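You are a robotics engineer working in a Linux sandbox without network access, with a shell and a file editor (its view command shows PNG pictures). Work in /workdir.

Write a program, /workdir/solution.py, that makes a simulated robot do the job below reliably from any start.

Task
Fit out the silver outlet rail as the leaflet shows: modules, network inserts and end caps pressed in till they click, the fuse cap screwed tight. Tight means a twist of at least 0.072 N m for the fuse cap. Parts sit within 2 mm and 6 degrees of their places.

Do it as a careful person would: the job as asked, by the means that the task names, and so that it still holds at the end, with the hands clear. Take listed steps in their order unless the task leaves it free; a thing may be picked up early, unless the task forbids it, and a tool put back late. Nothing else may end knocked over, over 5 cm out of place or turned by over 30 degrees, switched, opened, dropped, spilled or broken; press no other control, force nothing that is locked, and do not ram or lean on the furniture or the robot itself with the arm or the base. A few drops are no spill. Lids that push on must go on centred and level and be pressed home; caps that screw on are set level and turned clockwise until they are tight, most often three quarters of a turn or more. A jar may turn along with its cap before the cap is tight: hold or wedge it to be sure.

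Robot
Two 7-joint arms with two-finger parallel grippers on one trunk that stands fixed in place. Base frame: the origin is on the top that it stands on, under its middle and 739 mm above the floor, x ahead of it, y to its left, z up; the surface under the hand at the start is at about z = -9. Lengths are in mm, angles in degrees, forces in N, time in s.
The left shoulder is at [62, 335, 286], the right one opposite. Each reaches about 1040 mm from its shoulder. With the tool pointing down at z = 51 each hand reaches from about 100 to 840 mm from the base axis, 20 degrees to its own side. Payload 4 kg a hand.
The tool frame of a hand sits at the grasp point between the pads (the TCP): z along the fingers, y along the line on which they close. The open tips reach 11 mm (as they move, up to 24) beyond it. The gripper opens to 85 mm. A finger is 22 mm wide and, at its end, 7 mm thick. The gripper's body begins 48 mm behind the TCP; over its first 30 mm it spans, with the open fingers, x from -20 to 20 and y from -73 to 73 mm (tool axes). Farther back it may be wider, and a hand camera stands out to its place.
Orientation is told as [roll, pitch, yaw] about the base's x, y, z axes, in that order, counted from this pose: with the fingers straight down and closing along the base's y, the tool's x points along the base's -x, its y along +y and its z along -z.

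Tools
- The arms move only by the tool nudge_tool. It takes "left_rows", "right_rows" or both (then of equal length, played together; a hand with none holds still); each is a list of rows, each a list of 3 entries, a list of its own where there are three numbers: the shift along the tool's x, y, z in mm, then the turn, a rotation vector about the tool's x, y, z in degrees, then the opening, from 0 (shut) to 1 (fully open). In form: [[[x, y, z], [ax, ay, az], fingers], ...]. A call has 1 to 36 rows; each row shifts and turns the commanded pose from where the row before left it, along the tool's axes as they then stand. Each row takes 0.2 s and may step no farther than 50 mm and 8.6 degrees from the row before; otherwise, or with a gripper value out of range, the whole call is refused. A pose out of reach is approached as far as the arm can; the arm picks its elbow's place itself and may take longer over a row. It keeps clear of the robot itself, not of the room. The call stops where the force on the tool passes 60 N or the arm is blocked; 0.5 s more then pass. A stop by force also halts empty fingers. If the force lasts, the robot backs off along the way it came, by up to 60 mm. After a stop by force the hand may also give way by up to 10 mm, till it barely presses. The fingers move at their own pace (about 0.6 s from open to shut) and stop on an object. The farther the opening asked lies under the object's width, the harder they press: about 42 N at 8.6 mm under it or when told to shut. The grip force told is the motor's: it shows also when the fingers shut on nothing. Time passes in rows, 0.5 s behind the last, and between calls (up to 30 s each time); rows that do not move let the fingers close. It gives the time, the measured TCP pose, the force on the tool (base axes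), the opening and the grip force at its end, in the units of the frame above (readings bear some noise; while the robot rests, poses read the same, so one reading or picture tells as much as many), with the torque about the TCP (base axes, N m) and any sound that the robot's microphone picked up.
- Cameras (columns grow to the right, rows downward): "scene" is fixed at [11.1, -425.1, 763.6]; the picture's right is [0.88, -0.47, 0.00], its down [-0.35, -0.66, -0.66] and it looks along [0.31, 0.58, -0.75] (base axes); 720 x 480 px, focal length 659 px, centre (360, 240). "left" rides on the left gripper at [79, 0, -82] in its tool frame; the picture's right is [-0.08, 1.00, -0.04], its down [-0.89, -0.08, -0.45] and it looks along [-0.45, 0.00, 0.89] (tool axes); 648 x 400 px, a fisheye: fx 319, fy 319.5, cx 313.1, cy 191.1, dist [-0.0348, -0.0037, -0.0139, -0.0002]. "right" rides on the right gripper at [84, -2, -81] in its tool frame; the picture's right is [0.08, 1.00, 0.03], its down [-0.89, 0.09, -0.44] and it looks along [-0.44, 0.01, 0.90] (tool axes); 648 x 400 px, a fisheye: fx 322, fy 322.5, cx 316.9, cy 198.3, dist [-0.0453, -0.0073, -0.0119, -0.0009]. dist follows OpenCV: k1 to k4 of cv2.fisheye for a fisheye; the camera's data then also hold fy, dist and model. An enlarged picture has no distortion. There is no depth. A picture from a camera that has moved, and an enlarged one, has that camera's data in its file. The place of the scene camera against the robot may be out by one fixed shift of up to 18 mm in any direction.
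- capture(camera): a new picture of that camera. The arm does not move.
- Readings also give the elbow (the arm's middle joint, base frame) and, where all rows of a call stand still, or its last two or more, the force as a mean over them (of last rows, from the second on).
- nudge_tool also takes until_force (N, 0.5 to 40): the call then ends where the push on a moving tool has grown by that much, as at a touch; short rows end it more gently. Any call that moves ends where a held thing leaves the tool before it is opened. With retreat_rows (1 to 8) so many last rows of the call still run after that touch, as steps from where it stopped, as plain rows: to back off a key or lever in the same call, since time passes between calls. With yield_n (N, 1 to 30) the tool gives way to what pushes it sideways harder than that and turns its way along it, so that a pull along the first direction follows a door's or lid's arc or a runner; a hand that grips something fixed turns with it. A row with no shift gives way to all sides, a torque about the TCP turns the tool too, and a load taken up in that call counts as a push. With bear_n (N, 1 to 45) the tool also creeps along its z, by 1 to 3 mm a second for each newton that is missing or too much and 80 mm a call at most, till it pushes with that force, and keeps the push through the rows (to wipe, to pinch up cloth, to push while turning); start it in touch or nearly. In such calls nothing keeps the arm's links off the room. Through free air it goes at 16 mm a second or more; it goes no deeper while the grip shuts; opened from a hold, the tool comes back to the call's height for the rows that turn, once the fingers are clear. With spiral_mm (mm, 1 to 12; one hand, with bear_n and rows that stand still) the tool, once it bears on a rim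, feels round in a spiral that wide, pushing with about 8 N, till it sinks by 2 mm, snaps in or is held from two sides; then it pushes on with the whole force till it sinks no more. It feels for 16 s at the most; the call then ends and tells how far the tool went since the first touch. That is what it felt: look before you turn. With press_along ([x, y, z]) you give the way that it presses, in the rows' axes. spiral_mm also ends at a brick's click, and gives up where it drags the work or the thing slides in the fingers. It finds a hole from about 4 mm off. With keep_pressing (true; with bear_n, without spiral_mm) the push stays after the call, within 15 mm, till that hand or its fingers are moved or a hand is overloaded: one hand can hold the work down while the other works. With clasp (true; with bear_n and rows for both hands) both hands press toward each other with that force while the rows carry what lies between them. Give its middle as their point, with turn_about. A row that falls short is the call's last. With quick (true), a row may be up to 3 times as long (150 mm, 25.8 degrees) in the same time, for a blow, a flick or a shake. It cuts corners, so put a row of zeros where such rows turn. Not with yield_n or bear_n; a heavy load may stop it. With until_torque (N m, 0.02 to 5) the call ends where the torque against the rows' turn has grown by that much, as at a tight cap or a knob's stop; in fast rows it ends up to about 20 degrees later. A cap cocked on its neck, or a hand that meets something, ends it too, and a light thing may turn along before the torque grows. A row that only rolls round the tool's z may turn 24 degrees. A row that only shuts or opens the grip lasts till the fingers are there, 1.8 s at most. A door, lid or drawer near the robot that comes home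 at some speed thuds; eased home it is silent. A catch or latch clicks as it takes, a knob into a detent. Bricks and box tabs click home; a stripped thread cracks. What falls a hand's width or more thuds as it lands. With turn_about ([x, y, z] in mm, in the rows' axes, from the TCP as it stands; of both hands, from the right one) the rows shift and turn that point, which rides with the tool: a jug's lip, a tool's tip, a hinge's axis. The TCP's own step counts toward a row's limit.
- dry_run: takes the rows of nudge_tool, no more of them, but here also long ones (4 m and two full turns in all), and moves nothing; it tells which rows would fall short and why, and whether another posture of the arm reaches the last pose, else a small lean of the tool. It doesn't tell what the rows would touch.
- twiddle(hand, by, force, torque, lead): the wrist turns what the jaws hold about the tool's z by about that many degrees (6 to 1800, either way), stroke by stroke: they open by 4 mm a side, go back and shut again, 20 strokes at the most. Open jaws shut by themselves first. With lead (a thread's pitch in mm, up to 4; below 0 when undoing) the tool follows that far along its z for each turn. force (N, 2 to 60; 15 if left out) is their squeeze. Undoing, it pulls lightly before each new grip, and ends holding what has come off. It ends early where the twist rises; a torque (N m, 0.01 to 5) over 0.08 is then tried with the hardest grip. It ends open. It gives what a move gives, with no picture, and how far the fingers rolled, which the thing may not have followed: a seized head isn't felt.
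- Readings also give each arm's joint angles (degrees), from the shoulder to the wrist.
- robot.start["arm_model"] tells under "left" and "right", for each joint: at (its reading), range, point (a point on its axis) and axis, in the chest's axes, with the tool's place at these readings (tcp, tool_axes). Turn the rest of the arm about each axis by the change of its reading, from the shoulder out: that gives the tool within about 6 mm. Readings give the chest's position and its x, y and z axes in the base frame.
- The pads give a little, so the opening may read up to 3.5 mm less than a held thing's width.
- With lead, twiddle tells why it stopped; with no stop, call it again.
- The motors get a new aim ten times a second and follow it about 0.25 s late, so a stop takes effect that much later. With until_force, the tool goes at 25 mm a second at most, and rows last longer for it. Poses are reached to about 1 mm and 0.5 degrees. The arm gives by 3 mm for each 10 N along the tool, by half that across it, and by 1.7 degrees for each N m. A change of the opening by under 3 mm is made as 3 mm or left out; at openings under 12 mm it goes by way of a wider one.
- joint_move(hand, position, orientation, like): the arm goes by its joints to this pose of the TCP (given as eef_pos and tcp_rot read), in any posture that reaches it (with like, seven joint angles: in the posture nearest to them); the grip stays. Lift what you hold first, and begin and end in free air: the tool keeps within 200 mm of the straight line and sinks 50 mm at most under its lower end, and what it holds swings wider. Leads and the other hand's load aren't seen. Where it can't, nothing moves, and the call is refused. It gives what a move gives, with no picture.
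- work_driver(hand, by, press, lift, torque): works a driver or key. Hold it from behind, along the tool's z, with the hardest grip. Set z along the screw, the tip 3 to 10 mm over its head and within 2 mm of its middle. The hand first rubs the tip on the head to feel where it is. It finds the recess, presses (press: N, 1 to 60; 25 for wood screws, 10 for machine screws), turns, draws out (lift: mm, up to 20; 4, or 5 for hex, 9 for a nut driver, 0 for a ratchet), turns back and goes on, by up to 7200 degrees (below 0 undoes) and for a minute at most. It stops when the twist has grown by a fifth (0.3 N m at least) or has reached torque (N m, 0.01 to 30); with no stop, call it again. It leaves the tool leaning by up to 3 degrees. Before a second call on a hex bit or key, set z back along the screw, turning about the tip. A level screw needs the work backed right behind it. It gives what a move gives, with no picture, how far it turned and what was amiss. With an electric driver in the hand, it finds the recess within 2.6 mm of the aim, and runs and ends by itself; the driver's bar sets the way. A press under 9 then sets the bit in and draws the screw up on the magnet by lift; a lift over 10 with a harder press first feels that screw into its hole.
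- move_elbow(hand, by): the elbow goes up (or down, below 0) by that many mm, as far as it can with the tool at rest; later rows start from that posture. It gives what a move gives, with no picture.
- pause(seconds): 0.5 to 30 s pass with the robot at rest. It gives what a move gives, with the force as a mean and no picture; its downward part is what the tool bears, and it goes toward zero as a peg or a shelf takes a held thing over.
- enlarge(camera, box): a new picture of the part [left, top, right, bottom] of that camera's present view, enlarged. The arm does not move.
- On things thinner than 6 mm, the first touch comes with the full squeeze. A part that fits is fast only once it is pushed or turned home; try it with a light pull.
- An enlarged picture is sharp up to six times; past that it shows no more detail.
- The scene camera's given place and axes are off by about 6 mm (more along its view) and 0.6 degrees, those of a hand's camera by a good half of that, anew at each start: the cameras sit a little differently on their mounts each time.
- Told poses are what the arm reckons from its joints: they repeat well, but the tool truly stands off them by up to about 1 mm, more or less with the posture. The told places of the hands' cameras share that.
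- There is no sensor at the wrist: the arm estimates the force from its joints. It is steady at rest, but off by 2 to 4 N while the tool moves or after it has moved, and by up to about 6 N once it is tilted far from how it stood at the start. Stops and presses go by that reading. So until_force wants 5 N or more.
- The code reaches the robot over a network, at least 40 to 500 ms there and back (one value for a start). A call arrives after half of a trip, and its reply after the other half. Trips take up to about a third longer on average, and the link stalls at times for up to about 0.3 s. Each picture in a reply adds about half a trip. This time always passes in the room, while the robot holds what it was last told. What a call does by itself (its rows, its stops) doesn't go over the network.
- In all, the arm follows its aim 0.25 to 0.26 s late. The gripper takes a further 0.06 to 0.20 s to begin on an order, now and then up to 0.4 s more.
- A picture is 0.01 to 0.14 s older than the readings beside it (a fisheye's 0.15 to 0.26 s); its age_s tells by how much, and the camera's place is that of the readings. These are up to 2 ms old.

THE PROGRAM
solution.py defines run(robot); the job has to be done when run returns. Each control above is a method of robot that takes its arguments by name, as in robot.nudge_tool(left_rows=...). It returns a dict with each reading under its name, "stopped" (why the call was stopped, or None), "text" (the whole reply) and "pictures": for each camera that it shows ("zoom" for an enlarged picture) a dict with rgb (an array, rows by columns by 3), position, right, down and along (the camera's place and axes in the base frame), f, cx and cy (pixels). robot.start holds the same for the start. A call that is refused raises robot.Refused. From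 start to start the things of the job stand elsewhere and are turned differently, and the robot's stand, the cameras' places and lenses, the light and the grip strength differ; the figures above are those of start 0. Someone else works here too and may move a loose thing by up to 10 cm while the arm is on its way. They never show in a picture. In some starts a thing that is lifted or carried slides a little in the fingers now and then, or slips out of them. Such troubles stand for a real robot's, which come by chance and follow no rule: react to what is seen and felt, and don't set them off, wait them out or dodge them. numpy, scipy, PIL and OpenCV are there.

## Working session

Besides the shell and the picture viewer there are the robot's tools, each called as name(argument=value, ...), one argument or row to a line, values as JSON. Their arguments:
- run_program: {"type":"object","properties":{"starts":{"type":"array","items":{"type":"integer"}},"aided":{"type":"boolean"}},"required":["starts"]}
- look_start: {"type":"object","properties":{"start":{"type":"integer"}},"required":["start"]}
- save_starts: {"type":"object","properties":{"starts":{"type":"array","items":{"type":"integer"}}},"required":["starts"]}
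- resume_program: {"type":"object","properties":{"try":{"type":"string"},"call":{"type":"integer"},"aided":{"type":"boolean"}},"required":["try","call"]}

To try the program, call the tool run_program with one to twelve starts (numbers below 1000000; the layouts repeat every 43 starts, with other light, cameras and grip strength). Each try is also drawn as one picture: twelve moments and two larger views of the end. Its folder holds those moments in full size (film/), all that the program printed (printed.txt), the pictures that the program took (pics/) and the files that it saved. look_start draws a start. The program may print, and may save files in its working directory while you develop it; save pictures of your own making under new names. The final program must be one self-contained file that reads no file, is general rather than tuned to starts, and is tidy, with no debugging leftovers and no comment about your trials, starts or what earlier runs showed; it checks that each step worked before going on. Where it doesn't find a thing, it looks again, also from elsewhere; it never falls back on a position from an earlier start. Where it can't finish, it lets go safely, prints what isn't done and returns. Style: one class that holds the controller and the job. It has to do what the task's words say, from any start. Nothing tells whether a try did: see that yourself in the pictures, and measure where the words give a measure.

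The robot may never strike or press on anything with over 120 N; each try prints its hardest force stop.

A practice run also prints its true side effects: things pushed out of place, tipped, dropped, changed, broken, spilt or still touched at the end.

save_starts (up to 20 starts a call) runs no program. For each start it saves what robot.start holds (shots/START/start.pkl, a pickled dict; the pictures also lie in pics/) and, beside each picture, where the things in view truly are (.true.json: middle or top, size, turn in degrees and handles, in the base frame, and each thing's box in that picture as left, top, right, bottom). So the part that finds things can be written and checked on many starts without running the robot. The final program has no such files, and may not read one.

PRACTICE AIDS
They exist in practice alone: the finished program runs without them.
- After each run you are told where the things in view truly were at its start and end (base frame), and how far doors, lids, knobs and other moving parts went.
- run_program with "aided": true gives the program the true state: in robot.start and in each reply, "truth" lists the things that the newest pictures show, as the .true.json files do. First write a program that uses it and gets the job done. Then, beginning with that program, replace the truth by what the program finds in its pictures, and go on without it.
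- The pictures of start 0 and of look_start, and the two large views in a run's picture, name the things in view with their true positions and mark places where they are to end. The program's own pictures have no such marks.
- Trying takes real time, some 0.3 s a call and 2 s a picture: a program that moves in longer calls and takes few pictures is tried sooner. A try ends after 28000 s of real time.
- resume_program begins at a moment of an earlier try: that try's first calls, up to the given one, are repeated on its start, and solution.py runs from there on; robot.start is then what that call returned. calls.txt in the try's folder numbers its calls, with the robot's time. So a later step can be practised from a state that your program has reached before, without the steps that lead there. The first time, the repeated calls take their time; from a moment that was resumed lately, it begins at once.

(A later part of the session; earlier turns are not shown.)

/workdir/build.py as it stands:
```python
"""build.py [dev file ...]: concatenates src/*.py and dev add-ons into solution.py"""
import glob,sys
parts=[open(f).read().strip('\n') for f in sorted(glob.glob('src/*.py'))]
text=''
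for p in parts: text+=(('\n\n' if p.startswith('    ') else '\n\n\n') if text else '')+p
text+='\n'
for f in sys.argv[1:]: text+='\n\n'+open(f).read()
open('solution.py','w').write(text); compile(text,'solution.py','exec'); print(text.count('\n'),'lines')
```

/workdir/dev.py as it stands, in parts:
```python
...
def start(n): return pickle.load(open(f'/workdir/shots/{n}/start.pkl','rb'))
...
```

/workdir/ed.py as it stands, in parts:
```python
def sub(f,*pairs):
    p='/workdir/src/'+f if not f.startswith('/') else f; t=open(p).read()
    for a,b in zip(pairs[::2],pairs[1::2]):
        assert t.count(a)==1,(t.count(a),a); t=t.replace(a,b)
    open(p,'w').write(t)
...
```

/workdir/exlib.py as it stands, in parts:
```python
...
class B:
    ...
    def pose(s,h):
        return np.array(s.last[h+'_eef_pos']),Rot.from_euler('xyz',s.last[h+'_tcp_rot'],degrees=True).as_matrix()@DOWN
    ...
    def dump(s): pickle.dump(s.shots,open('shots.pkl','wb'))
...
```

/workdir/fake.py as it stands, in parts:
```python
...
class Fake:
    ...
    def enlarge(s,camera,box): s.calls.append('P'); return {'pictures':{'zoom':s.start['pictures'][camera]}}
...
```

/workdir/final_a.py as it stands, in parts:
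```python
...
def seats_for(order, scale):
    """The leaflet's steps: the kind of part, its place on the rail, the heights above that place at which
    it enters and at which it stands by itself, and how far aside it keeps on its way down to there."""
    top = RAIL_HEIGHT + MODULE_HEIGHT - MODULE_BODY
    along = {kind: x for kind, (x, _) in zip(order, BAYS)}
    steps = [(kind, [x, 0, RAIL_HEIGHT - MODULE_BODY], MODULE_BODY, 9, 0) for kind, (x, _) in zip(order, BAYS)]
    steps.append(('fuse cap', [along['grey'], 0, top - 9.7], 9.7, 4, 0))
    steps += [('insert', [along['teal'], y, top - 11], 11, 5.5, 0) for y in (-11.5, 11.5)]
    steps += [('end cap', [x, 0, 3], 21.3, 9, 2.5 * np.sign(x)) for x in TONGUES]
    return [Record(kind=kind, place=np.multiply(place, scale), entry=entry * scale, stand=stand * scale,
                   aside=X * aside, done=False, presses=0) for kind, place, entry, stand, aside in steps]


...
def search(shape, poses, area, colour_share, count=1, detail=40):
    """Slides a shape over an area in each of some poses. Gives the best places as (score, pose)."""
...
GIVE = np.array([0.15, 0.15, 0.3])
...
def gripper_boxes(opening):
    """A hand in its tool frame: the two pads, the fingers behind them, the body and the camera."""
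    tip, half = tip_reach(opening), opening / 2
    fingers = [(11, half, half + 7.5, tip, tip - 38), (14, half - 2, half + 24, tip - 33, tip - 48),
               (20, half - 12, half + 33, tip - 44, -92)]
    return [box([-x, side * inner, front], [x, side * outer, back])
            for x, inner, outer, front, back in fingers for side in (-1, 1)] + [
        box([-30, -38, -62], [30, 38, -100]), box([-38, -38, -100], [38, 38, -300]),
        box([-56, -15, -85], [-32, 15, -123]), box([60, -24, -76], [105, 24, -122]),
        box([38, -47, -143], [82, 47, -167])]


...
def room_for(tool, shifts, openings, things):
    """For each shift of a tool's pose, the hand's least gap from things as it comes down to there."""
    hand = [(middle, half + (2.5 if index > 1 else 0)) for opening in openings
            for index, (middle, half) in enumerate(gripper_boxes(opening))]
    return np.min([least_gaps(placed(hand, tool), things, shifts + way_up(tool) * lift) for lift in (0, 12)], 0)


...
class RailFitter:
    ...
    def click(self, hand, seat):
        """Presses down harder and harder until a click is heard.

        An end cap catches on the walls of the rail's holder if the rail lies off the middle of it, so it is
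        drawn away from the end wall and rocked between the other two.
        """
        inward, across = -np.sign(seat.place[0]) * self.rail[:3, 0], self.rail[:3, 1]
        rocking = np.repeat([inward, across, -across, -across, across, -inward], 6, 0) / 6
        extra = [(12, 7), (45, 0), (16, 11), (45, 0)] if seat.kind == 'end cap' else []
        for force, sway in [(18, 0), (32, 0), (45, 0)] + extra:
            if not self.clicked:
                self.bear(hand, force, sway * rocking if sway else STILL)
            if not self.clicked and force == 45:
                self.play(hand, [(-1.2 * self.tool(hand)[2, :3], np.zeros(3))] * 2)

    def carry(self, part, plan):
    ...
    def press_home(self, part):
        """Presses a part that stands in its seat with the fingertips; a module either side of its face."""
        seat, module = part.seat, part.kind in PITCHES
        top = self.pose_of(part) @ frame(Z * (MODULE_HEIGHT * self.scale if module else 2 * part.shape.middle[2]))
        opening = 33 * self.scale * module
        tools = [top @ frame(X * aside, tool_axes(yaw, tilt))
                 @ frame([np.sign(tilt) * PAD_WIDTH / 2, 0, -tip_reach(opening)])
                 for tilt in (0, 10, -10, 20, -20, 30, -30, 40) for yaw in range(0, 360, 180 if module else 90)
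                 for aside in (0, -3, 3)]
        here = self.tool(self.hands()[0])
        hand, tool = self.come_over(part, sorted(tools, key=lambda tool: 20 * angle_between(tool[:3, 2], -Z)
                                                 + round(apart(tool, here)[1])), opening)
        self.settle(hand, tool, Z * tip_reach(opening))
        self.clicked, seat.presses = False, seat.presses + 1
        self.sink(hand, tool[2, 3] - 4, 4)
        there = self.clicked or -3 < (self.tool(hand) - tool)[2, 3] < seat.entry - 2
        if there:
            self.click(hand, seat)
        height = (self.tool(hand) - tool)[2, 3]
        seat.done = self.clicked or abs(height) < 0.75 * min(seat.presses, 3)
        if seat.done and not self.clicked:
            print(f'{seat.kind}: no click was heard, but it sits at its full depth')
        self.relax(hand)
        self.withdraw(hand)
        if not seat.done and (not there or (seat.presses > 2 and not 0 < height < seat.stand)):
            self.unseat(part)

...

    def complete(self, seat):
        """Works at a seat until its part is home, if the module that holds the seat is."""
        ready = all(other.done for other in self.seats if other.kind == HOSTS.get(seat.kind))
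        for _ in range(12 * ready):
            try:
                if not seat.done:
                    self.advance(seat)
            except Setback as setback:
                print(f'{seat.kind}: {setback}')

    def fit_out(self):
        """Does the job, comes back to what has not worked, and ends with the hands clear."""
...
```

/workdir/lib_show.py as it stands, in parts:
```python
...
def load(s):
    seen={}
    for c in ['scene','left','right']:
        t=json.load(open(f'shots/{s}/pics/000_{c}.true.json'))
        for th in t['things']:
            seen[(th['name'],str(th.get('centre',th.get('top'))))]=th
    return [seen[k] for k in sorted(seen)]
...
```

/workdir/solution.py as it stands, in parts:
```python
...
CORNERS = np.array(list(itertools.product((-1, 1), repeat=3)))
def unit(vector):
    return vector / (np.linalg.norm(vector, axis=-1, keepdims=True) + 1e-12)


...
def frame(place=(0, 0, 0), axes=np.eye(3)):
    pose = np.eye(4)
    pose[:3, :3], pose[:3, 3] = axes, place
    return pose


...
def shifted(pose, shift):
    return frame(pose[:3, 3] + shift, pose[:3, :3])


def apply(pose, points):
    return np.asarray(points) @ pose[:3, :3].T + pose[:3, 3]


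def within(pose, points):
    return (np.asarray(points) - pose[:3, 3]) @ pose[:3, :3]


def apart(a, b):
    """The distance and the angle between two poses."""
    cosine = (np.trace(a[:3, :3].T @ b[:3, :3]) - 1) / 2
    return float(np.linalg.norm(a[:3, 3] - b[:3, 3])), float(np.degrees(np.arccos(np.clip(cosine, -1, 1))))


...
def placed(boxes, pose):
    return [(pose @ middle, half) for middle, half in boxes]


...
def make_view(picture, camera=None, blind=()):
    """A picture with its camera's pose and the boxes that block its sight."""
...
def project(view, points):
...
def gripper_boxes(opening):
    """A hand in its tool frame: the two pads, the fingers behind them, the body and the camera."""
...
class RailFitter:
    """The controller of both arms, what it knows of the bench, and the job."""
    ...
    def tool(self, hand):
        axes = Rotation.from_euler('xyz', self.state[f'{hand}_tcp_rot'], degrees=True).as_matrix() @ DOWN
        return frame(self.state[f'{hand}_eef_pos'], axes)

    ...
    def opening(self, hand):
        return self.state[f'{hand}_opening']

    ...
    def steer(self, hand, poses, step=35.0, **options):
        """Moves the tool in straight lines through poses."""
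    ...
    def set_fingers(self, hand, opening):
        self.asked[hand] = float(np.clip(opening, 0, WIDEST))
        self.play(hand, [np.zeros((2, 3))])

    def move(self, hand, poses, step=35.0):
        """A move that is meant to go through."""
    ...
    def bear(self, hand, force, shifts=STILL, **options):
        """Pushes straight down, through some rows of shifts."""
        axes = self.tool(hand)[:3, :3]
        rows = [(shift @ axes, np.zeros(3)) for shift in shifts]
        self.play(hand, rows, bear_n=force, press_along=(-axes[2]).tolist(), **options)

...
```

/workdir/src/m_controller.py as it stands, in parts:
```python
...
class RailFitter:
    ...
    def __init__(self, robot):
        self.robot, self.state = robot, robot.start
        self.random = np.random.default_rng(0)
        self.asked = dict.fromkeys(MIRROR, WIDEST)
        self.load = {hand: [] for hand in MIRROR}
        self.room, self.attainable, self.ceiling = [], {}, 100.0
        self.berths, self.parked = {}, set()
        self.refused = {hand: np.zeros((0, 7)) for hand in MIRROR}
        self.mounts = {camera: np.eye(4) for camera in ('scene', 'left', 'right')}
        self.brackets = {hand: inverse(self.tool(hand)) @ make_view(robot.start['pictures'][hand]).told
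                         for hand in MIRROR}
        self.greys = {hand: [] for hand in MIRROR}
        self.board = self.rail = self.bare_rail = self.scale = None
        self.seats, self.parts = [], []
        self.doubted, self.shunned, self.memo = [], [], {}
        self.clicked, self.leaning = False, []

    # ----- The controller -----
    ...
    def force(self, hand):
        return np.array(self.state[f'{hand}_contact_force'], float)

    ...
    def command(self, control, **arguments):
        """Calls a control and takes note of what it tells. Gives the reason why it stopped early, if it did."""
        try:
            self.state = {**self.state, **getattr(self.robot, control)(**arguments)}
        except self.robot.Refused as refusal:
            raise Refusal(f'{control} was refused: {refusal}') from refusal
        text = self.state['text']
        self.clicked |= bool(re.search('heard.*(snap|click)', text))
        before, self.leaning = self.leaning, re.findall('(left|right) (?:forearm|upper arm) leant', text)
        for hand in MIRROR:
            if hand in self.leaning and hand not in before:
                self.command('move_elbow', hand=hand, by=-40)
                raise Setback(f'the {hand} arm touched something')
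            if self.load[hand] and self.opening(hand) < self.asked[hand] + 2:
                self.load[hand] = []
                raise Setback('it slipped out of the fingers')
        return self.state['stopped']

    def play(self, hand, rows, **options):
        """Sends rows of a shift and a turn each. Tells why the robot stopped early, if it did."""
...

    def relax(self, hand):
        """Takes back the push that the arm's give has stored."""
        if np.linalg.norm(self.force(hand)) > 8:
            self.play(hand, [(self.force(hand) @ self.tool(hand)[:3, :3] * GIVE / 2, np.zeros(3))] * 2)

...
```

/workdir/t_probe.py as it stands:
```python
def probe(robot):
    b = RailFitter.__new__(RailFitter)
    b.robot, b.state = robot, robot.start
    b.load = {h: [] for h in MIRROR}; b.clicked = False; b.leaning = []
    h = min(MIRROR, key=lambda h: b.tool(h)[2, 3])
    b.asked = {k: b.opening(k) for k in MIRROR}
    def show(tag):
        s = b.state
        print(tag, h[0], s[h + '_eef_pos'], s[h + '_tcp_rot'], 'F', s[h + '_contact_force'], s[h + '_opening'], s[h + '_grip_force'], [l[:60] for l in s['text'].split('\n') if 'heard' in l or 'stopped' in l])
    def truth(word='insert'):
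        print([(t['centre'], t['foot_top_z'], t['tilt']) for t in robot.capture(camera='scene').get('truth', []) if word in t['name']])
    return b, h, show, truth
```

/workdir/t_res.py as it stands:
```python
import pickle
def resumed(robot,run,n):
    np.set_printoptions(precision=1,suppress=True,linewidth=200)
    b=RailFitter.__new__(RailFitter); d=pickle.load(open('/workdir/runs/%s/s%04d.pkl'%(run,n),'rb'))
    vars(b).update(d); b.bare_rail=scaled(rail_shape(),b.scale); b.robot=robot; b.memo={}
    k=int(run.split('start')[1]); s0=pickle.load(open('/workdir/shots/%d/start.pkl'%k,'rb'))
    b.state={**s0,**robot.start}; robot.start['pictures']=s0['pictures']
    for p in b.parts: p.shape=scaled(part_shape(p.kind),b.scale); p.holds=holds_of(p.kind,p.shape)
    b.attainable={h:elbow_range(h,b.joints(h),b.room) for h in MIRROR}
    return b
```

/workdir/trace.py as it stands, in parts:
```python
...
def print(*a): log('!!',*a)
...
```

View /workdir/v/s249.png

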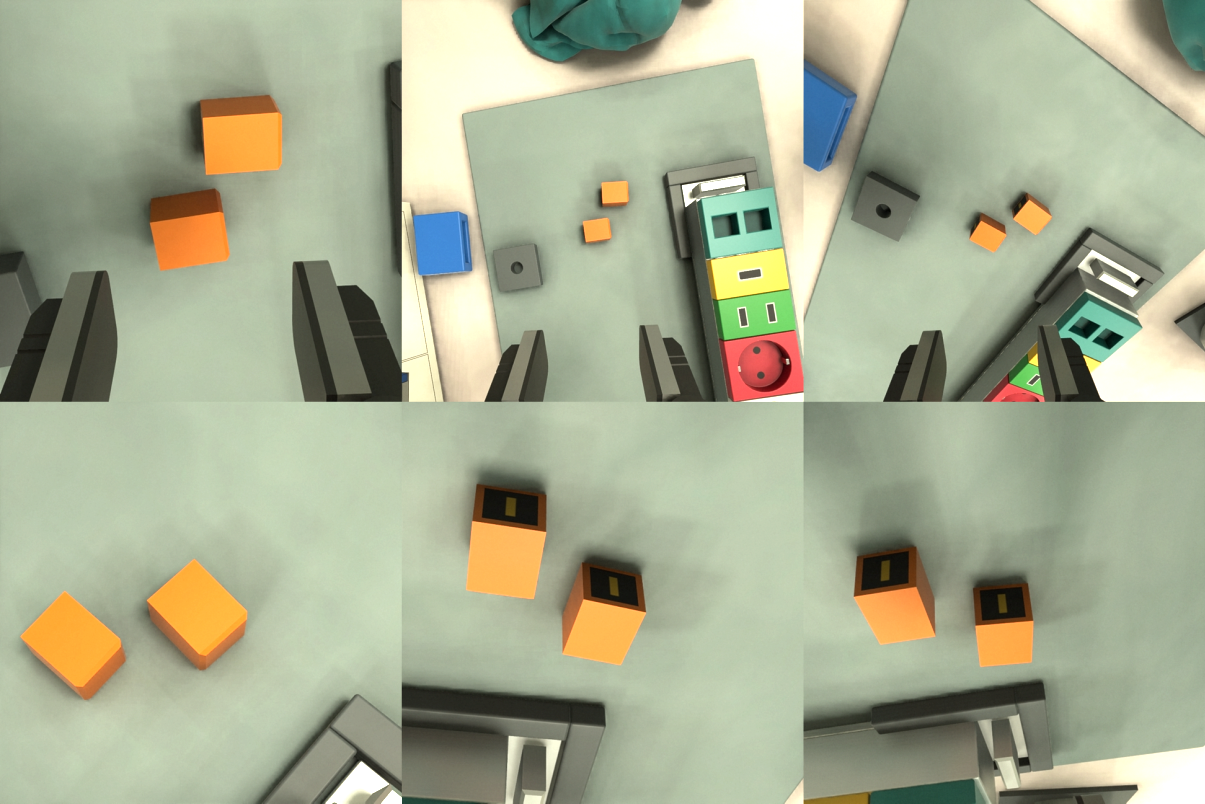

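```bash
cd /workdir && python build.py >/dev/null; cat st.py; ls runs/049_start249/s0*.pkl | tr '\n' ' ' | sed 's/runs.049_start249.//g'; python - <<'E'
import pickle,numpy as np
from solution import *
np.set_printoptions(precision=1,suppress=True,linewidth=200)
import glob
for f in sorted(glob.glob('runs/049_start249/s0*.pkl')):
    n=int(f[-8:-4])
    if n<100 or 330<n<470:
        d=pickle.load(open(f,'rb'))
        print(n,[(apply(p.pose,[0,0,11.3]),p.known,p.certain,p.pose[:3,2]) for p in d['parts'] if p.kind=='insert'],'board z %.1f'%d['board'][2,3])
E
grep -n "spot" runs/049_start249/log.txt | head -3 | cut -c1-600
```

```text
from fake import *
def restore(run,n):
    k=int(run.split('start')[1]); f=Fake(k if k<87 else k%43); b=RailFitter(f); d=pickle.load(open('runs/%s/s%04d.pkl'%(run,n),'rb'))
    vars(b).update(d); b.bare_rail=scaled(rail_shape(),b.scale)
    for p in b.parts: p.shape=scaled(part_shape(p.kind),b.scale); p.holds=holds_of(p.kind,p.shape)
    for h in MIRROR: f.q[h]=b.joints(h); f.op[h]=b.opening(h)
    b.attainable={h:elbow_range(h,b.joints(h),b.room) for h in MIRROR}
    return f,b
s0076.pkl s0100.pkl s0109.pkl s0135.pkl s0144.pkl s0163.pkl s0185.pkl s0203.pkl s0228.pkl s0255.pkl s0273.pkl s0287.pkl s0351.pkl s0365.pkl s0404.pkl s0433.pkl s0466.pkl s0496.pkl s0523.pkl s0554.pkl s0600.pkl s0621.pkl s0667.pkl s0706.pkl s0729.pkl s0756.pkl s0791.pkl s0799.pkl s0827.pkl s0853.pkl s0873.pkl s0889.pkl s0932.pkl s0940.pkl s0955.pkl s0968.pkl 76 [(array([ 306.1, -268.7,   11. ]), True, np.False_, array([ 1. ,  0.1, -0. ])), (array([ 320. , -235.5,   11. ]), True, np.False_, array([ 1. ,  0.2, -0. ]))] board z 2.6
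351 [(array([ 317.5, -247.9,   11.5]), True, np.False_, array([ 1. ,  0.1, -0.1])), (array([ 320. , -235.5,   11. ]), np.True_, np.False_, array([ 1. ,  0.2, -0. ]))] board z 2.6
365 [(array([ 320.4, -247.6,   78.5]), False, True, array([ 1. ,  0.1, -0.1])), (array([ 320. , -235.5,   11. ]), np.True_, np.False_, array([ 1. ,  0.2, -0. ]))] board z 2.6
404 [(array([ 306.4, -269.9,   16.2]), False, True, array([ 1. ,  0.1, -0. ])), (array([ 320. , -235.5,   11. ]), np.True_, np.False_, array([ 1. ,  0.2, -0. ]))] board z 2.6
433 [(array([ 307.2, -269. ,   18. ]), False, True, array([ 1. ,  0.1, -0. ])), (array([ 320. , -235.5,   11. ]), np.True_, np.False_, array([ 1. ,  0.2, -0. ]))] board z 2.6
466 [(array([ 307.4, -269.2,   17. ]), False, True, array([ 1. ,  0.1, -0. ])), (array([ 320. , -235.5,   11. ]), np.True_, np.False_, array([ 1. ,  0.2, -0. ]))] board z 2.6
64:  @76 spot 20s black [ 283 -204   21] t0; grey [260 -54  20] t1; white [232  90  20] t0; white [ 294 -124   20] t0; red [ 372 -105   20] t1; green [243  11  20] t0; yellow [298 158  21] t0; teal [345 -25  20] t0; fuse cap [ 387 -164   15] t0; insert [ 306 -269   11] t90?; insert [ 320 -236   11] t91?; end cap [ 463 -219    6] t90; end cap [384  69  10] t87;
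126:  @121 spot 2s grey [260 -54  20] t0; insert [ 317 -248   11] t93?;
415:  @371 spot 1s insert [ 307 -270   11] t91?;
```

```bash
cd /workdir && python build.py >/dev/null; cat >> solution.py <<'E'


def run(robot):
    import pickle
    b = RailFitter(robot); h = 'right'; out = []
    scene = make_view(robot.start['pictures']['scene'])
    b.set_fingers(h, 27)
    place = np.array([300., -150, 200])
    d = unit(place - scene.pose[:3, 3])
    z = unit(-Z + d[2] * d)
    for axes in (np.column_stack([-d, np.cross(z, -d), z]), np.column_stack([np.cross(d, z), d, z])):
        b.steer(h, [frame(place, axes)])
        p = project(scene, apply(b.tool(h), Z * 0))
        r = robot.enlarge(camera='scene', box=[int(p[0] - 48), int(p[1] - 48), int(p[0] + 48), int(p[1] + 48)])
        out.append((r['pictures']['zoom'], b.tool(h), b.opening(h)))
        print(apart(b.tool(h), frame(place, axes)))
    pickle.dump(out, open('fing.pkl', 'wb'))
E
```

```text
(no output)
```

run_program(
  starts=[0],
  aided=true,
)

```text
start 0: the program ran to its end; ended at 6 s after 5 calls; force stops 0; side effects: none; picture: runs/052_start0/film.png
truly, at the start (base frame, mm): black switch module middle [307.0, 76.0, 13.0], turned -56.0 degrees; grey fuse module middle [411.0, 278.0, 10.0], turned -119.0 degrees; white mains module middle [357.0, 2.0, 12.0], turned -73.0 degrees; white mains module middle [422.0, 11.0, 11.0], turned 135.0 degrees; red backup module middle [349.0, 286.0, 12.0], turned -137.0 degrees; green charger module middle [297.0, -63.0, 12.0], turned -88.0 degrees; yellow video module middle [343.0, 174.0, 12.0], turned -54.0 degrees; teal data module middle [383.0, 102.0, 12.0], turned -171.0 degrees; fuse cap middle [441.0, -68.0, 3.0], turned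 81.0 degrees; network insert middle [349.0, -108.0, 3.0], turned -55.0 degrees; blue end cap middle [291.0, 221.0, 5.0], turned -13.0 degrees; network insert middle [281.0, -166.0, 3.0], turned -160.0 degrees; blue end cap middle [401.0, -143.0, 16.0], turned 90.0 degrees; outlet rail leaflet middle [570.0, 167.0, 123.0], turned -83.0 degrees; outlet kit board middle [292.0, 45.0, -1.0], turned -86.0 degrees; outlet rail middle [221.0, 41.0, 12.0], turned -86.0 degrees
truly, at the end (base frame, mm): black switch module middle [307.0, 76.0, 13.0], turned -56.0 degrees; grey fuse module middle [411.0, 278.0, 10.0], turned -119.0 degrees; white mains module middle [357.0, 2.0, 12.0], turned -73.0 degrees; white mains module middle [422.0, 11.0, 11.0], turned 135.0 degrees; red backup module middle [349.0, 286.0, 12.0], turned -137.0 degrees; green charger module middle [297.0, -63.0, 12.0], turned -88.0 degrees; yellow video module middle [343.0, 174.0, 12.0], turned -54.0 degrees; teal data module middle [383.0, 102.0, 12.0], turned -171.0 degrees; fuse cap middle [441.0, -68.0, 3.0], turned 81.0 degrees; network insert middle [349.0, -108.0, 3.0], turned -55.0 degrees; blue end cap middle [291.0, 221.0, 5.0], turned -13.0 degrees; network insert middle [281.0, -166.0, 3.0], turned -160.0 degrees; blue end cap middle [401.0, -143.0, 16.0], turned 90.0 degrees; outlet rail leaflet middle [570.0, 167.0, 123.0], turned -83.0 degrees; teal t-shirt middle [298.0, -371.0, 32.0], its own corners (two of the hem, then the upper outer ends) [[436.0, -406.0, -8.0], [298.0, -390.0, -8.0], [379.0, -289.0, -7.0], [372.0, -445.0, -9.0]], the middle of its top edge [157.0, -370.0, 0.0], 13% lying open; outlet kit board middle [292.0, 45.0, -1.0], turned -86.0 degrees
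(45.422571481588335, 18.882572612573934)
(43.09083429222508, 76.85271518090934)
```

```bash
cd /workdir && python build.py >/dev/null; cat > t_fing.py <<'E'
import pickle,sys,cv2,numpy as np
from solution import *
ims=[]
for pic,tool,op in pickle.load(open('runs/052_start0/fing.pkl','rb')):
    v=make_view(pic); im=np.uint8(255*(pic['rgb']/255.)**0.5).copy(); raw=im.copy()
    print(op,unit(within(tool,v.pose[:3,3])).round(2),im.shape)
    for m,h in placed(gripper_boxes(op),tool)[:int(sys.argv[1])]:
        p=project(v,apply(m,CORNERS*h))
        for i in range(8):
            for j in range(i):
                if np.abs(CORNERS[i]-CORNERS[j]).sum()==2: cv2.line(im,tuple(np.int32(p[i])),tuple(np.int32(p[j])),(255,0,0),1)
    ims.append(np.hstack([raw,im]))
cv2.imwrite('v/fing.png',cv2.resize(np.vstack(ims)[...,::-1],None,fx=.85,fy=.85))
E
python t_fing.py 6
```

```text
27.2 [ 0.97 -0.14 -0.21] (480, 720, 3)
27.2 [ 0.96 -0.2  -0.2 ] (480, 720, 3)
```

View /workdir/v/fing.png

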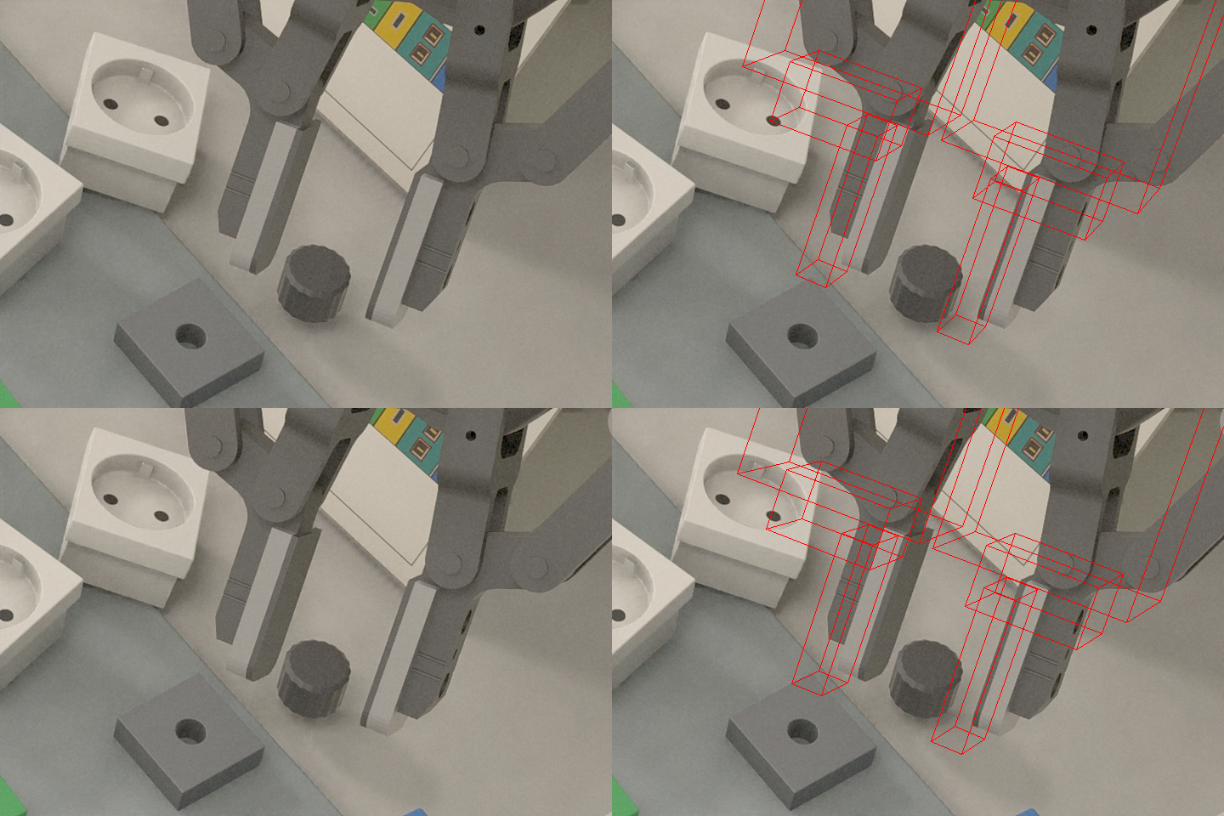

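```bash
cd /workdir && cat t_plan.py; cat fake.py | head -50; nproc; grep -n "gripper_boxes\|self.arm(" src/*.py | cut -c1-170
```

```text
from fake import *
from t_true import kind_of
ORDER=['black','grey','white','white','red','green','yellow','teal']
def world(n):
    f=Fake(n); b=RailFitter(f); _,b.board,s=true_room(n); b.scale=s; b.ceiling=b.board[2,3]+60*s+8
    T=lib_show.load(n); L=[t for t in T+lib_show.load(n%43) if 'leaflet' in t['name']]; L=L[0] if L else dict(centre=apply(b.board,[0,250,0]),yaw=heading(b.board[:3,0]))
    b.furnish(frame([*L['centre'][:2],b.board[2,3]],turn(Z*L['yaw']))@frame([0,-96,0],turn(X*58)),222)
    b.rail=b.board@frame(RAIL_ON_BOARD*s); b.bare_rail=scaled(rail_shape(),s); b.seats=seats_for(ORDER,s); rng=np.random.default_rng(n)
    for t in T:
        k=kind_of(t['name'])
        if k and not any(p.kind==k and np.linalg.norm(apply(p.pose,p.shape.middle)-t['centre'])<9 for p in b.parts):
            sh=scaled(part_shape(k),s); rest=resting_poses(sh); h=t['foot_top_z'][1]-t['foot_top_z'][0]
            r=rest[0] if t['tilt']<30 else rest[3] if t['tilt']>150 else min(rest[1:2 if sh.round else 3],key=lambda r:abs(highest(placed(sh.boxes,r))-h))
            p=yawed(t['yaw'])@r; p=shifted(p,(t['centre']-apply(p,sh.middle))*[1,1,0]); p=shifted(p,Z*(b.board[2,3] if t['tilt']%90 not in(0,84) or t['foot_top_z'][0]>b.board[2,3]-3 else b.board[2,3]-6*s))
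            b.parts.append(Record(kind=k,shape=sh,holds=holds_of(k,sh),pose=p,known=True,certain=True,failures=[],shifts=0,seat=None))
    return f,b
def tilt(T): return int(round(np.degrees(np.arcsin(T[2,0]))))
if __name__=='__main__':
  for n in map(int,sys.argv[1:]):
    f,b=world(n); out=[]; t00=time.time()
    for seat in b.seats:
        for it in range(7):
            c=[p for p in b.parts if p.kind==seat.kind and not p.seat]
            if not c: out.append(seat.kind+' none;'); break
            t0=time.time(); pl=None
            try:
                p,pl=b.next_carry(c[0],seat); dt=time.time()-t0; h=pl.hand
                i=np.argmin(np.linalg.norm(pl.hold.places-pl.grip[:3,3],axis=1))
                plain=pl.seat and abs(tilt(p.pose@pl.grip))<15 and pl.cost<5
                if not plain: out.append('%s %s'%(p.kind[:3],pl.hand[0])+' %d>%d a%d c%.0f%s'%(tilt(p.pose@pl.grip),tilt(pl.end@pl.grip),pl.hold.areas[i],pl.cost,'' if pl.seat else ' D%d'%quarters_off(pl.end))+(' %.0fs'%dt if dt>8 else '')+';')
                b.set_fingers(h,pl.opening); b.travel(h,pl.poses); b.move(h,approach(p.pose@pl.grip)[1:]); b.set_fingers(h,pl.hold.width); b.asked[h]=-9; f.hold=1
                b.load[h]=placed(p.shape.boxes,inverse(pl.grip)); k=len(f.calls); b.travel(h,descent(pl.end@pl.grip)); b.move(h,[pl.end@pl.grip])
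                if 'j' in f.calls[k:]: out.append('J%d'%f.calls[k:].count('j'))
            except Setback as e:
                out.append('FAIL %s %s%s;'%(seat.kind,e,' LOADED'*bool(pl and b.load[pl.hand]))); c[0].known=True
                if 'no hand' in str(e): c[0].seat=seat; break
                p.failures.append(pl); continue
            finally:
                f.hold=0
                if pl: b.load[h]=[]; b.asked[h]=pl.hold.width+6; b.withdraw(h)
            p.pose=pl.end
            if pl.seat: p.seat=seat; break
    print(n,'cpu %.0f t %.0f j %d|'%(time.time()-t00,f.t,f.calls.count('j')),*out,flush=True)
from dev import *
class Fake:
    class Refused(Exception): pass
    def __init__(s,n):
        s.start=start(n); s.q={h:np.array(s.start[h+'_joint angles']) for h in MIRROR}; s.op=dict.fromkeys(MIRROR,85.); s.t=0; s.hold=0; s.rng=np.random.default_rng(1); s.calls=[]
    def reply(s):
        r={'stopped':None,'text':'','time':s.t}
        for h in MIRROR:
            T=arm_chain(h,s.q[h][None])[2][0]
            r.update({h+'_eef_pos':T[:3,3].tolist(),h+'_tcp_rot':Rotation.from_matrix(T[:3,:3]@DOWN).as_euler('xyz',degrees=True).tolist(),h+'_joint angles':s.q[h].tolist(),h+'_opening':s.op[h],h+'_contact_force':[0,0,0]})
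        return r
    def nudge_tool(s,left_rows=None,right_rows=None,**k):
        h='left' if left_rows else 'right'; T=arm_chain(h,s.q[h][None])[2][0]
        for a,b,c in left_rows or right_rows:
            T=T@frame(a,turn(np.array(b))); s.q[h]=follow(h,s.q[h][None],T)[0][0]; s.op[h]=s.op[h] if s.hold else c*85; s.t+=.2
        s.calls.append('n'); return s.reply()
    def enlarge(s,camera,box): s.calls.append('P'); return {'pictures':{'zoom':s.start['pictures'][camera]}}
    def joint_move(s,hand,position,orientation,like):
        s.t+=1+abs(s.q[hand]-like).max()/20; like=np.array([like]); s.q[hand]=follow(hand,like+s.rng.normal(0,2,7),arm_chain(hand,like)[2][0])[0][0]; s.calls.append('j'); return s.reply()
def true_room(n):
    T=lib_show.load(n)+lib_show.load(n%43); B,s=true_board(T); L=[t for t in T if 'leaflet' in t['name']]
    room=fixtures(shifted(B,-6*s*Z))
    if L: room+=[box([-210,-5,0],[210,100,320],frame([*L[0]['centre'][:2],B[2,3]-6*s],turn(Z*L[0]['yaw']))@frame([0,-96,0],turn(X*-33)))]
    return room,B,s
2
src/d_arm.py:30:def gripper_boxes(opening):
src/d_arm.py:149:    boxes = placed(gripper_boxes(opening), tools[0])
src/f_holds.py:47:            good &= least_gaps(placed(gripper_boxes(hold.width), frame(axes=hold.axes)), hold.wider, places) > 2
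src/f_holds.py:82:            for index, (middle, half) in enumerate(gripper_boxes(opening))]
src/m_controller.py:56:        return gripper_boxes(self.opening(hand)) + self.load[hand]
src/m_controller.py:181:            spare = self.gauge(hand, self.room + self.arm(OTHER[hand]), carried, caution)
src/m_controller.py:201:        spare = self.gauge(hand, self.room + self.arm(OTHER[hand]) + [floor], self.carried(hand), 0.6, fence)
src/m_controller.py:243:            return np.vstack([leeway(hand, some, obstacles, gripper_boxes(WIDEST))
src/n_looking.py:30:        blind = [piece for hand in MIRROR for piece in self.arm(hand)[:7 if hand == camera else None]]
src/o_planning.py:31:            self.memo[key] = len(self.postures(hand, descent(tool, 55), gripper_boxes(20))) > 0
src/o_planning.py:36:        take, leave, bare = start @ plan.grip, plan.end @ plan.grip, gripper_boxes(plan.opening)
src/p_handling.py:63:                self.postures(hand, descent(shifted(tool, 5 * Z)), gripper_boxes(plan.hold.width)))
src/p_handling.py:159:                if len(self.postures(hand, way, gripper_boxes(opening))) > 1:
src/p_handling.py:221:            spare = self.gauge(hand, self.room + self.arm(OTHER[hand]), self.carried(hand), 0)
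```

```bash
cd /workdir && cp -r src src_046 && python - <<'E'
from ed import *
sub('d_arm.py','''    """A hand in its tool frame: the two pads, the fingers behind them, the body and the camera."""''',
'''    """A hand in its tool frame: the two pads, the ribs on their backs, the fingers, the body and the camera."""''',
'''    fingers = [(11, half, half + 7.5, tip, tip - 38), (14, half - 2, half + 24, tip - 33, tip - 48),
               (20, half - 12, half + 33, tip - 44, -92)]''',
'''    fingers = [(11, half, half + 7.5, tip, tip - 38), (7, half + 7.5, half + 14, tip - 6.5, tip - 38),
               (14, half - 2, half + 24, tip - 33, tip - 48), (20, half - 12, half + 33, tip - 44, -92)]''')
sub('f_holds.py','2.5 if index > 1 else 0','2.5 if index > 3 else 0')
sub('n_looking.py','[:7 if hand == camera','[:9 if hand == camera')
sub('b_shapes.py',"[x, 0, 3], 21.3, 9,","[x, 0, 3], 21.3, 11,")
sub('m_controller.py','''        self.clicked, self.leaning = False, []
''','''        self.clicked, self.popped, self.leaning = False, False, []
''','''        self.clicked |= bool(re.search('heard.*(snap|click)', text))
''','''        self.clicked |= bool(re.search('heard.*(snap|click)', text))
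        self.popped |= bool(re.search('heard.*pop', text))
''','''    def relax(self, hand):''','''    def push_harder(self, hand):
        """Adds a few newtons to a downward push, and gives way to what presses from the side."""
        shift = self.force(hand) * [1, 1, 0] * GIVE / 2 - 1.2 * Z
        self.play(hand, [(shift @ self.tool(hand)[:3, :3], np.zeros(3))] * 2)

    def relax(self, hand):''')
sub('p_handling.py','''            if not self.clicked and force == 45:
                self.play(hand, [(-1.2 * self.tool(hand)[2, :3], np.zeros(3))] * 2)
''','''            for _ in range(1 if self.load[hand] else 5):
                if not self.clicked and force == 45 and np.linalg.norm(self.force(hand)) < 53:
                    self.push_harder(hand)
''','''        seat.done = self.clicked or abs(height) < 0.75 * min(seat.presses, 3)
''','''        seat.done = self.clicked or (seat.presses > 2 and abs(height) < 2)
''','''no click was heard, but it sits at its full depth''','''it sits in its place and goes no deeper, but no click was heard''')
sub('q_job.py','''    def complete(self, seat):''','''    def mind_pops(self, seat):
        """A pop tells that a catch has let go: that of the seat at hand or, if that one was open, of the nearest."""
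        fitted = [other for other in self.seats if other.done]
        if self.popped and fitted:
            loose = min(fitted, key=lambda other: np.linalg.norm(other.place - seat.place))
            loose.done = False
            print(f'{loose.kind}: it has come loose again')
        self.popped = False

    def complete(self, seat):''','''                print(f'{seat.kind}: {setback}')
''','''                print(f'{seat.kind}: {setback}')
            self.mind_pops(seat)
''')
E
python build.py; awk 'length>120{print FILENAME": "FNR": "length}' solution.py
cat dev.py | head -8
grep -q "def highest" dev.py || cat >> dev.py <<'E'
def highest(boxes): return max(middle[2, 3] + np.abs(middle[2, :3]) @ half for middle, half in boxes)
E
for v in base new; do rm -rf /tmp/$v; mkdir /tmp/$v; cp dev.py fake.py t_plan.py t_true.py lib_show.py mont.py /tmp/$v/; ln -s /workdir/shots /tmp/$v/shots; done; cp final_a.py /tmp/base/solution.py; cp solution.py /tmp/new/solution.py; head -5 t_true.py lib_show.py
```

```text
2087 lines
import os
os.environ['OMP_NUM_THREADS']=os.environ['OPENBLAS_NUM_THREADS']='1'
import glob,pickle,time,sys
_t='\n\n'.join(open(_f).read() for _f in sorted(glob.glob('/workdir/src/*.py'))); open('/workdir/v/all.py','w').write(_t); exec(compile(_t,'/workdir/v/all.py','exec')); cv2.setNumThreads(1)
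from mont import mont
import lib_show
def start(n): return pickle.load(open(f'/workdir/shots/{n}/start.pkl','rb'))
def true_board(T):
==> t_true.py <==
from t_cal import *
def kind_of(name):
    if 'end cap' in name: return 'end cap'
    if 'insert' in name: return 'insert'
    if name=='fuse cap': return name

==> lib_show.py <==
import json,sys,glob
def load(s):
    seen={}
    for c in ['scene','left','right']:
        t=json.load(open(f'shots/{s}/pics/000_{c}.true.json'))
```

```bash
cd /workdir && sed -i "s#glob.glob('/workdir/src/\*.py')#glob.glob('/workdir/'+os.environ.get('SRC','src')+'/*.py')#" dev.py && (SRC=src_046 python t_plan.py $(seq 0 42) > v/plan_base.txt 2>&1 &) ; (python t_plan.py $(seq 0 42) > v/plan_new.txt 2>&1 &) ; python build.py t_probe.py >/dev/null; cat >> solution.py <<'E'


def run(robot):
    b, h, show, truth = probe(robot)
    for f in (18, 32, 45):
        b.bear(h, f); show(f)
    for i in range(5):
        if np.linalg.norm(b.force(h)) < 53:
            b.push_harder(h); show('extra')
    b.relax(h); show('relax')
    b.move(h, [shifted(b.tool(h), Z * 25)], 15); show('up'); truth()
E
```

```text
(no output)
```

resume_program(
  try="046_start252",
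  call=488,
  aided=true,
)

```text
start 252: the program crashed; ended at 1040 s after 1 calls; force stops 0; side effects: pw insert is still touched; picture: runs/053_start252/film.png
truly, at the start (base frame, mm): black switch module middle [254.0, -271.0, 17.0], turned 60.0 degrees; grey fuse module middle [305.0, 14.0, 20.0], turned -107.0 degrees; white mains module middle [315.0, -71.0, 20.0], turned -159.0 degrees; white mains module middle [387.0, -75.0, 20.0], turned -175.0 degrees; red backup module middle [297.0, 143.0, 20.0], turned -74.0 degrees; green charger module middle [362.0, 202.0, 20.0], turned 148.0 degrees; yellow video module middle [266.0, 237.0, 20.0], turned -22.0 degrees; teal data module middle [429.0, -2.0, 17.0], turned -96.0 degrees; fuse cap middle [352.0, -193.0, 14.0], turned -82.0 degrees; network insert middle [313.0, -228.0, 14.0], turned -49.0 degrees; blue end cap middle [438.0, 93.0, 9.0], turned 4.0 degrees; network insert middle [398.0, -268.0, 10.0], turned -52.0 degrees; blue end cap middle [431.0, -209.0, 12.0], turned 6.0 degrees; outlet rail leaflet middle [574.0, -25.0, 128.0], turned -86.0 degrees; teal t-shirt middle [290.0, -462.0, 37.0], its own corners (two of the hem, then the upper outer ends) [[428.0, -496.0, -3.0], [290.0, -480.0, -3.0], [370.0, -379.0, -2.0], [364.0, -536.0, -3.0]], the middle of its top edge [149.0, -462.0, 5.0], 13% lying open; outlet kit board middle [281.0, -45.0, 5.0], turned -86.0 degrees
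truly, at the end (base frame, mm): black switch module middle [192.0, 91.0, 34.0], turned -86.0 degrees; grey fuse module middle [194.0, 59.0, 32.0], turned -86.0 degrees; white mains module middle [197.0, 19.0, 32.0], turned -86.0 degrees; white mains module middle [200.0, -29.0, 33.0], turned 94.0 degrees; red backup module middle [203.0, -76.0, 32.0], turned -86.0 degrees; green charger module middle [206.0, -116.0, 33.0], turned 94.0 degrees; yellow video module middle [208.0, -148.0, 32.0], turned -86.0 degrees; teal data module middle [211.0, -187.0, 32.0], turned -86.0 degrees; fuse cap middle [194.0, 59.0, 53.0], turned 109.0 degrees; network insert middle [198.0, -188.0, 51.0], turned -86.0 degrees; blue end cap middle [438.0, 93.0, 9.0], turned 4.0 degrees; network insert middle [223.0, -187.0, 51.0], turned 94.0 degrees; blue end cap middle [431.0, -210.0, 12.0], turned 4.0 degrees; outlet rail middle [202.0, -52.0, 20.0], turned -86.0 degrees; outlet kit board middle [281.0, -46.0, 5.0], turned -86.0 degrees; teal t-shirt middle [290.0, -462.0, 37.0], its own corners (two of the hem, then the upper outer ends) [[428.0, -496.0, -3.0], [290.0, -480.0, -3.0], [370.0, -379.0, -2.0], [364.0, -536.0, -3.0]], the middle of its top edge [149.0, -462.0, 5.0], 13% lying open
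Traceback (most recent call last):
  File "solution.py", line 2107, in run
    b.bear(h, f); show(f)
    ~~~~~~^^^^^^
  File "solution.py", line 1256, in bear
    self.play(hand, rows, bear_n=force, press_along=(-axes[2]).tolist(), **options)
    ~~~~~~~~~^^^^^^^^^^^^^^^^^^^^^^^^^^^^^^^^^^^^^^^^^^^^^^^^^^^^^^^^^^^^^^^^^^^^^^
  File "solution.py", line 1210, in play
    if self.command('nudge_tool', **{f'{hand}_rows': rows[first:first + 36]}, **options):
       ~~~~~~~~~~~~^^^^^^^^^^^^^^^^^^^^^^^^^^^^^^^^^^^^^^^^^^^^^^^^^^^^^^^^^^^^^^^^^^^^^
  File "solution.py", line 1194, in command
    self.popped |= bool(re.search('heard.*pop', text))
    ^^^^^^^^^^^
AttributeError: 'RailFitter' object has no attribute 'popped'
```

```bash
cd /workdir && sed -i 's/b.clicked = False;/b.clicked = b.popped = False;/' t_probe.py solution.py && sed -i 's/vars(b).update(d);/b.popped=False; vars(b).update(d);/' t_res.py
```

```text
(no output)
```

resume_program(
  try="046_start252",
  call=488,
  aided=true,
)

```text
start 252: the program ran to its end; ended at 1051 s after 11 calls; force stops 0; side effects: none; picture: runs/054_start252/film.png
truly, at the start (base frame, mm): black switch module middle [254.0, -271.0, 17.0], turned 60.0 degrees; grey fuse module middle [305.0, 14.0, 20.0], turned -107.0 degrees; white mains module middle [315.0, -71.0, 20.0], turned -159.0 degrees; white mains module middle [387.0, -75.0, 20.0], turned -175.0 degrees; red backup module middle [297.0, 143.0, 20.0], turned -74.0 degrees; green charger module middle [362.0, 202.0, 20.0], turned 148.0 degrees; yellow video module middle [266.0, 237.0, 20.0], turned -22.0 degrees; teal data module middle [429.0, -2.0, 17.0], turned -96.0 degrees; fuse cap middle [352.0, -193.0, 14.0], turned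 -82.0 degrees; network insert middle [313.0, -228.0, 14.0], turned -49.0 degrees; blue end cap middle [438.0, 93.0, 9.0], turned 4.0 degrees; network insert middle [398.0, -268.0, 10.0], turned -52.0 degrees; blue end cap middle [431.0, -209.0, 12.0], turned 6.0 degrees; outlet rail leaflet middle [574.0, -25.0, 128.0], turned -86.0 degrees; teal t-shirt middle [290.0, -462.0, 37.0], its own corners (two of the hem, then the upper outer ends) [[428.0, -496.0, -3.0], [290.0, -480.0, -3.0], [370.0, -379.0, -2.0], [364.0, -536.0, -3.0]], the middle of its top edge [149.0, -462.0, 5.0], 13% lying open; outlet kit board middle [281.0, -45.0, 5.0], turned -86.0 degrees
truly, at the end (base frame, mm): black switch module middle [192.0, 91.0, 34.0], turned -86.0 degrees; grey fuse module middle [194.0, 59.0, 32.0], turned -86.0 degrees; white mains module middle [197.0, 19.0, 32.0], turned -86.0 degrees; white mains module middle [200.0, -29.0, 33.0], turned 94.0 degrees; red backup module middle [203.0, -76.0, 32.0], turned -86.0 degrees; green charger module middle [206.0, -116.0, 33.0], turned 94.0 degrees; yellow video module middle [209.0, -148.0, 32.0], turned -86.0 degrees; teal data module middle [211.0, -188.0, 32.0], turned -86.0 degrees; fuse cap middle [194.0, 59.0, 53.0], turned 109.0 degrees; network insert middle [199.0, -188.0, 51.0], turned -86.0 degrees; blue end cap middle [438.0, 93.0, 9.0], turned 5.0 degrees; network insert middle [223.0, -187.0, 50.0], turned 94.0 degrees; blue end cap middle [431.0, -210.0, 12.0], turned 6.0 degrees; outlet rail middle [202.0, -53.0, 20.0], turned -86.0 degrees; outlet kit board middle [281.0, -46.0, 5.0], turned -86.0 degrees; teal t-shirt middle [290.0, -462.0, 37.0], its own corners (two of the hem, then the upper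 outer ends) [[428.0, -496.0, -3.0], [290.0, -480.0, -3.0], [370.0, -379.0, -2.0], [364.0, -536.0, -3.0]], the middle of its top edge [149.0, -462.0, 5.0], 13% lying open
18 l [222.4, -185.6, 85.8] [0.0, 0.1, -176.2] F [-3.0, 4.7, 17.5] 0.0 37.0 []
32 l [222.4, -185.7, 85.6] [0.0, 0.3, -176.2] F [-3.9, 9.9, 32.0] 0.0 36.9 []
45 l [222.6, -185.8, 85.4] [0.1, 0.4, -176.3] F [-4.8, 14.4, 44.7] 0.0 36.8 []
extra l [222.5, -185.7, 85.3] [0.4, 0.5, -176.3] F [-3.9, 12.0, 46.9] 0.0 37.1 []
extra l [222.3, -185.4, 84.5] [0.8, 0.5, -176.2] F [-3.0, 8.9, 48.3] 0.0 36.9 ['heard: snap']
extra l [222.3, -185.3, 84.4] [0.9, 0.6, -176.2] F [-2.1, 9.0, 52.1] 0.0 36.0 []
extra l [222.3, -185.2, 84.4] [1.2, 0.6, -176.2] F [-2.0, 8.5, 56.6] 0.0 36.6 []
relax l [222.3, -184.9, 84.7] [1.2, 0.5, -176.2] F [1.5, -4.2, 25.7] 0.0 37.0 []
up l [222.4, -185.4, 110.6] [1.0, 0.4, -176.1] F [-0.1, 0.7, 0.5] 0.0 37.9 []
[([199.0, -188.0, 51.0], [40.0, 62.0], 0), ([223.0, -187.0, 50.0], [38.0, 61.0], 0)]
```

```bash
cd /workdir && for i in $(seq 1 56); do pgrep -f t_plan.py >/dev/null || break; sleep 10; done; wc -l v/plan_base.txt v/plan_new.txt
```

```text
  24 v/plan_base.txt
  22 v/plan_new.txt
  46 total
```

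```bash
cd /workdir && for i in $(seq 1 57); do [ $(cat v/plan_base.txt v/plan_new.txt | wc -l) -ge 86 ] && break; sleep 10; done; wc -l v/plan_base.txt v/plan_new.txt; python - <<'E'
import re
for f in ('base','new'):
    L=open('v/plan_%s.txt'%f).read().strip().split('\n')
    print(f,'detours',[len(re.findall(r' D\d',l)) for l in L],sum(len(re.findall(r' D\d',l)) for l in L))
    print('  maxcost',[max([int(c) for c in re.findall(r' c(\d+)',l)] or [0]) for l in L])
    for l in L:
        F=re.findall('FAIL[^;]*',l)
        if F: print('  ',l.split()[0],F)
E
```

```text
   42 v/plan_base.txt
   37 v/plan_new.txt
   79 total
base detours [5, 3, 6, 4, 6, 7, 5, 7, 8, 6, 3, 6, 7, 5, 6, 5, 5, 3, 5, 6, 6, 7, 6, 5, 10, 4, 6, 6, 8, 5, 8, 5, 5, 5, 7, 4, 5, 7, 4, 7, 4, 7] 239
  maxcost [6, 5, 6, 6, 6, 6, 6, 6, 6, 5, 6, 5, 7, 6, 7, 7, 6, 6, 6, 6, 6, 7, 6, 5, 7, 6, 6, 5, 6, 6, 6, 6, 6, 6, 6, 5, 6, 5, 6, 5, 6, 7]
new detours [5, 3, 6, 4, 6, 7, 5, 7, 8, 6, 3, 6, 7, 5, 6, 5, 6, 3, 5, 6, 6, 7, 6, 5, 10, 4, 6, 6, 8, 5, 8, 5, 5, 5, 7, 4, 5] 211
  maxcost [6, 6, 6, 6, 6, 6, 6, 6, 6, 5, 6, 5, 7, 6, 7, 7, 5, 6, 6, 6, 6, 7, 6, 5, 7, 6, 6, 5, 6, 6, 6, 6, 6, 6, 6, 5, 6]
```

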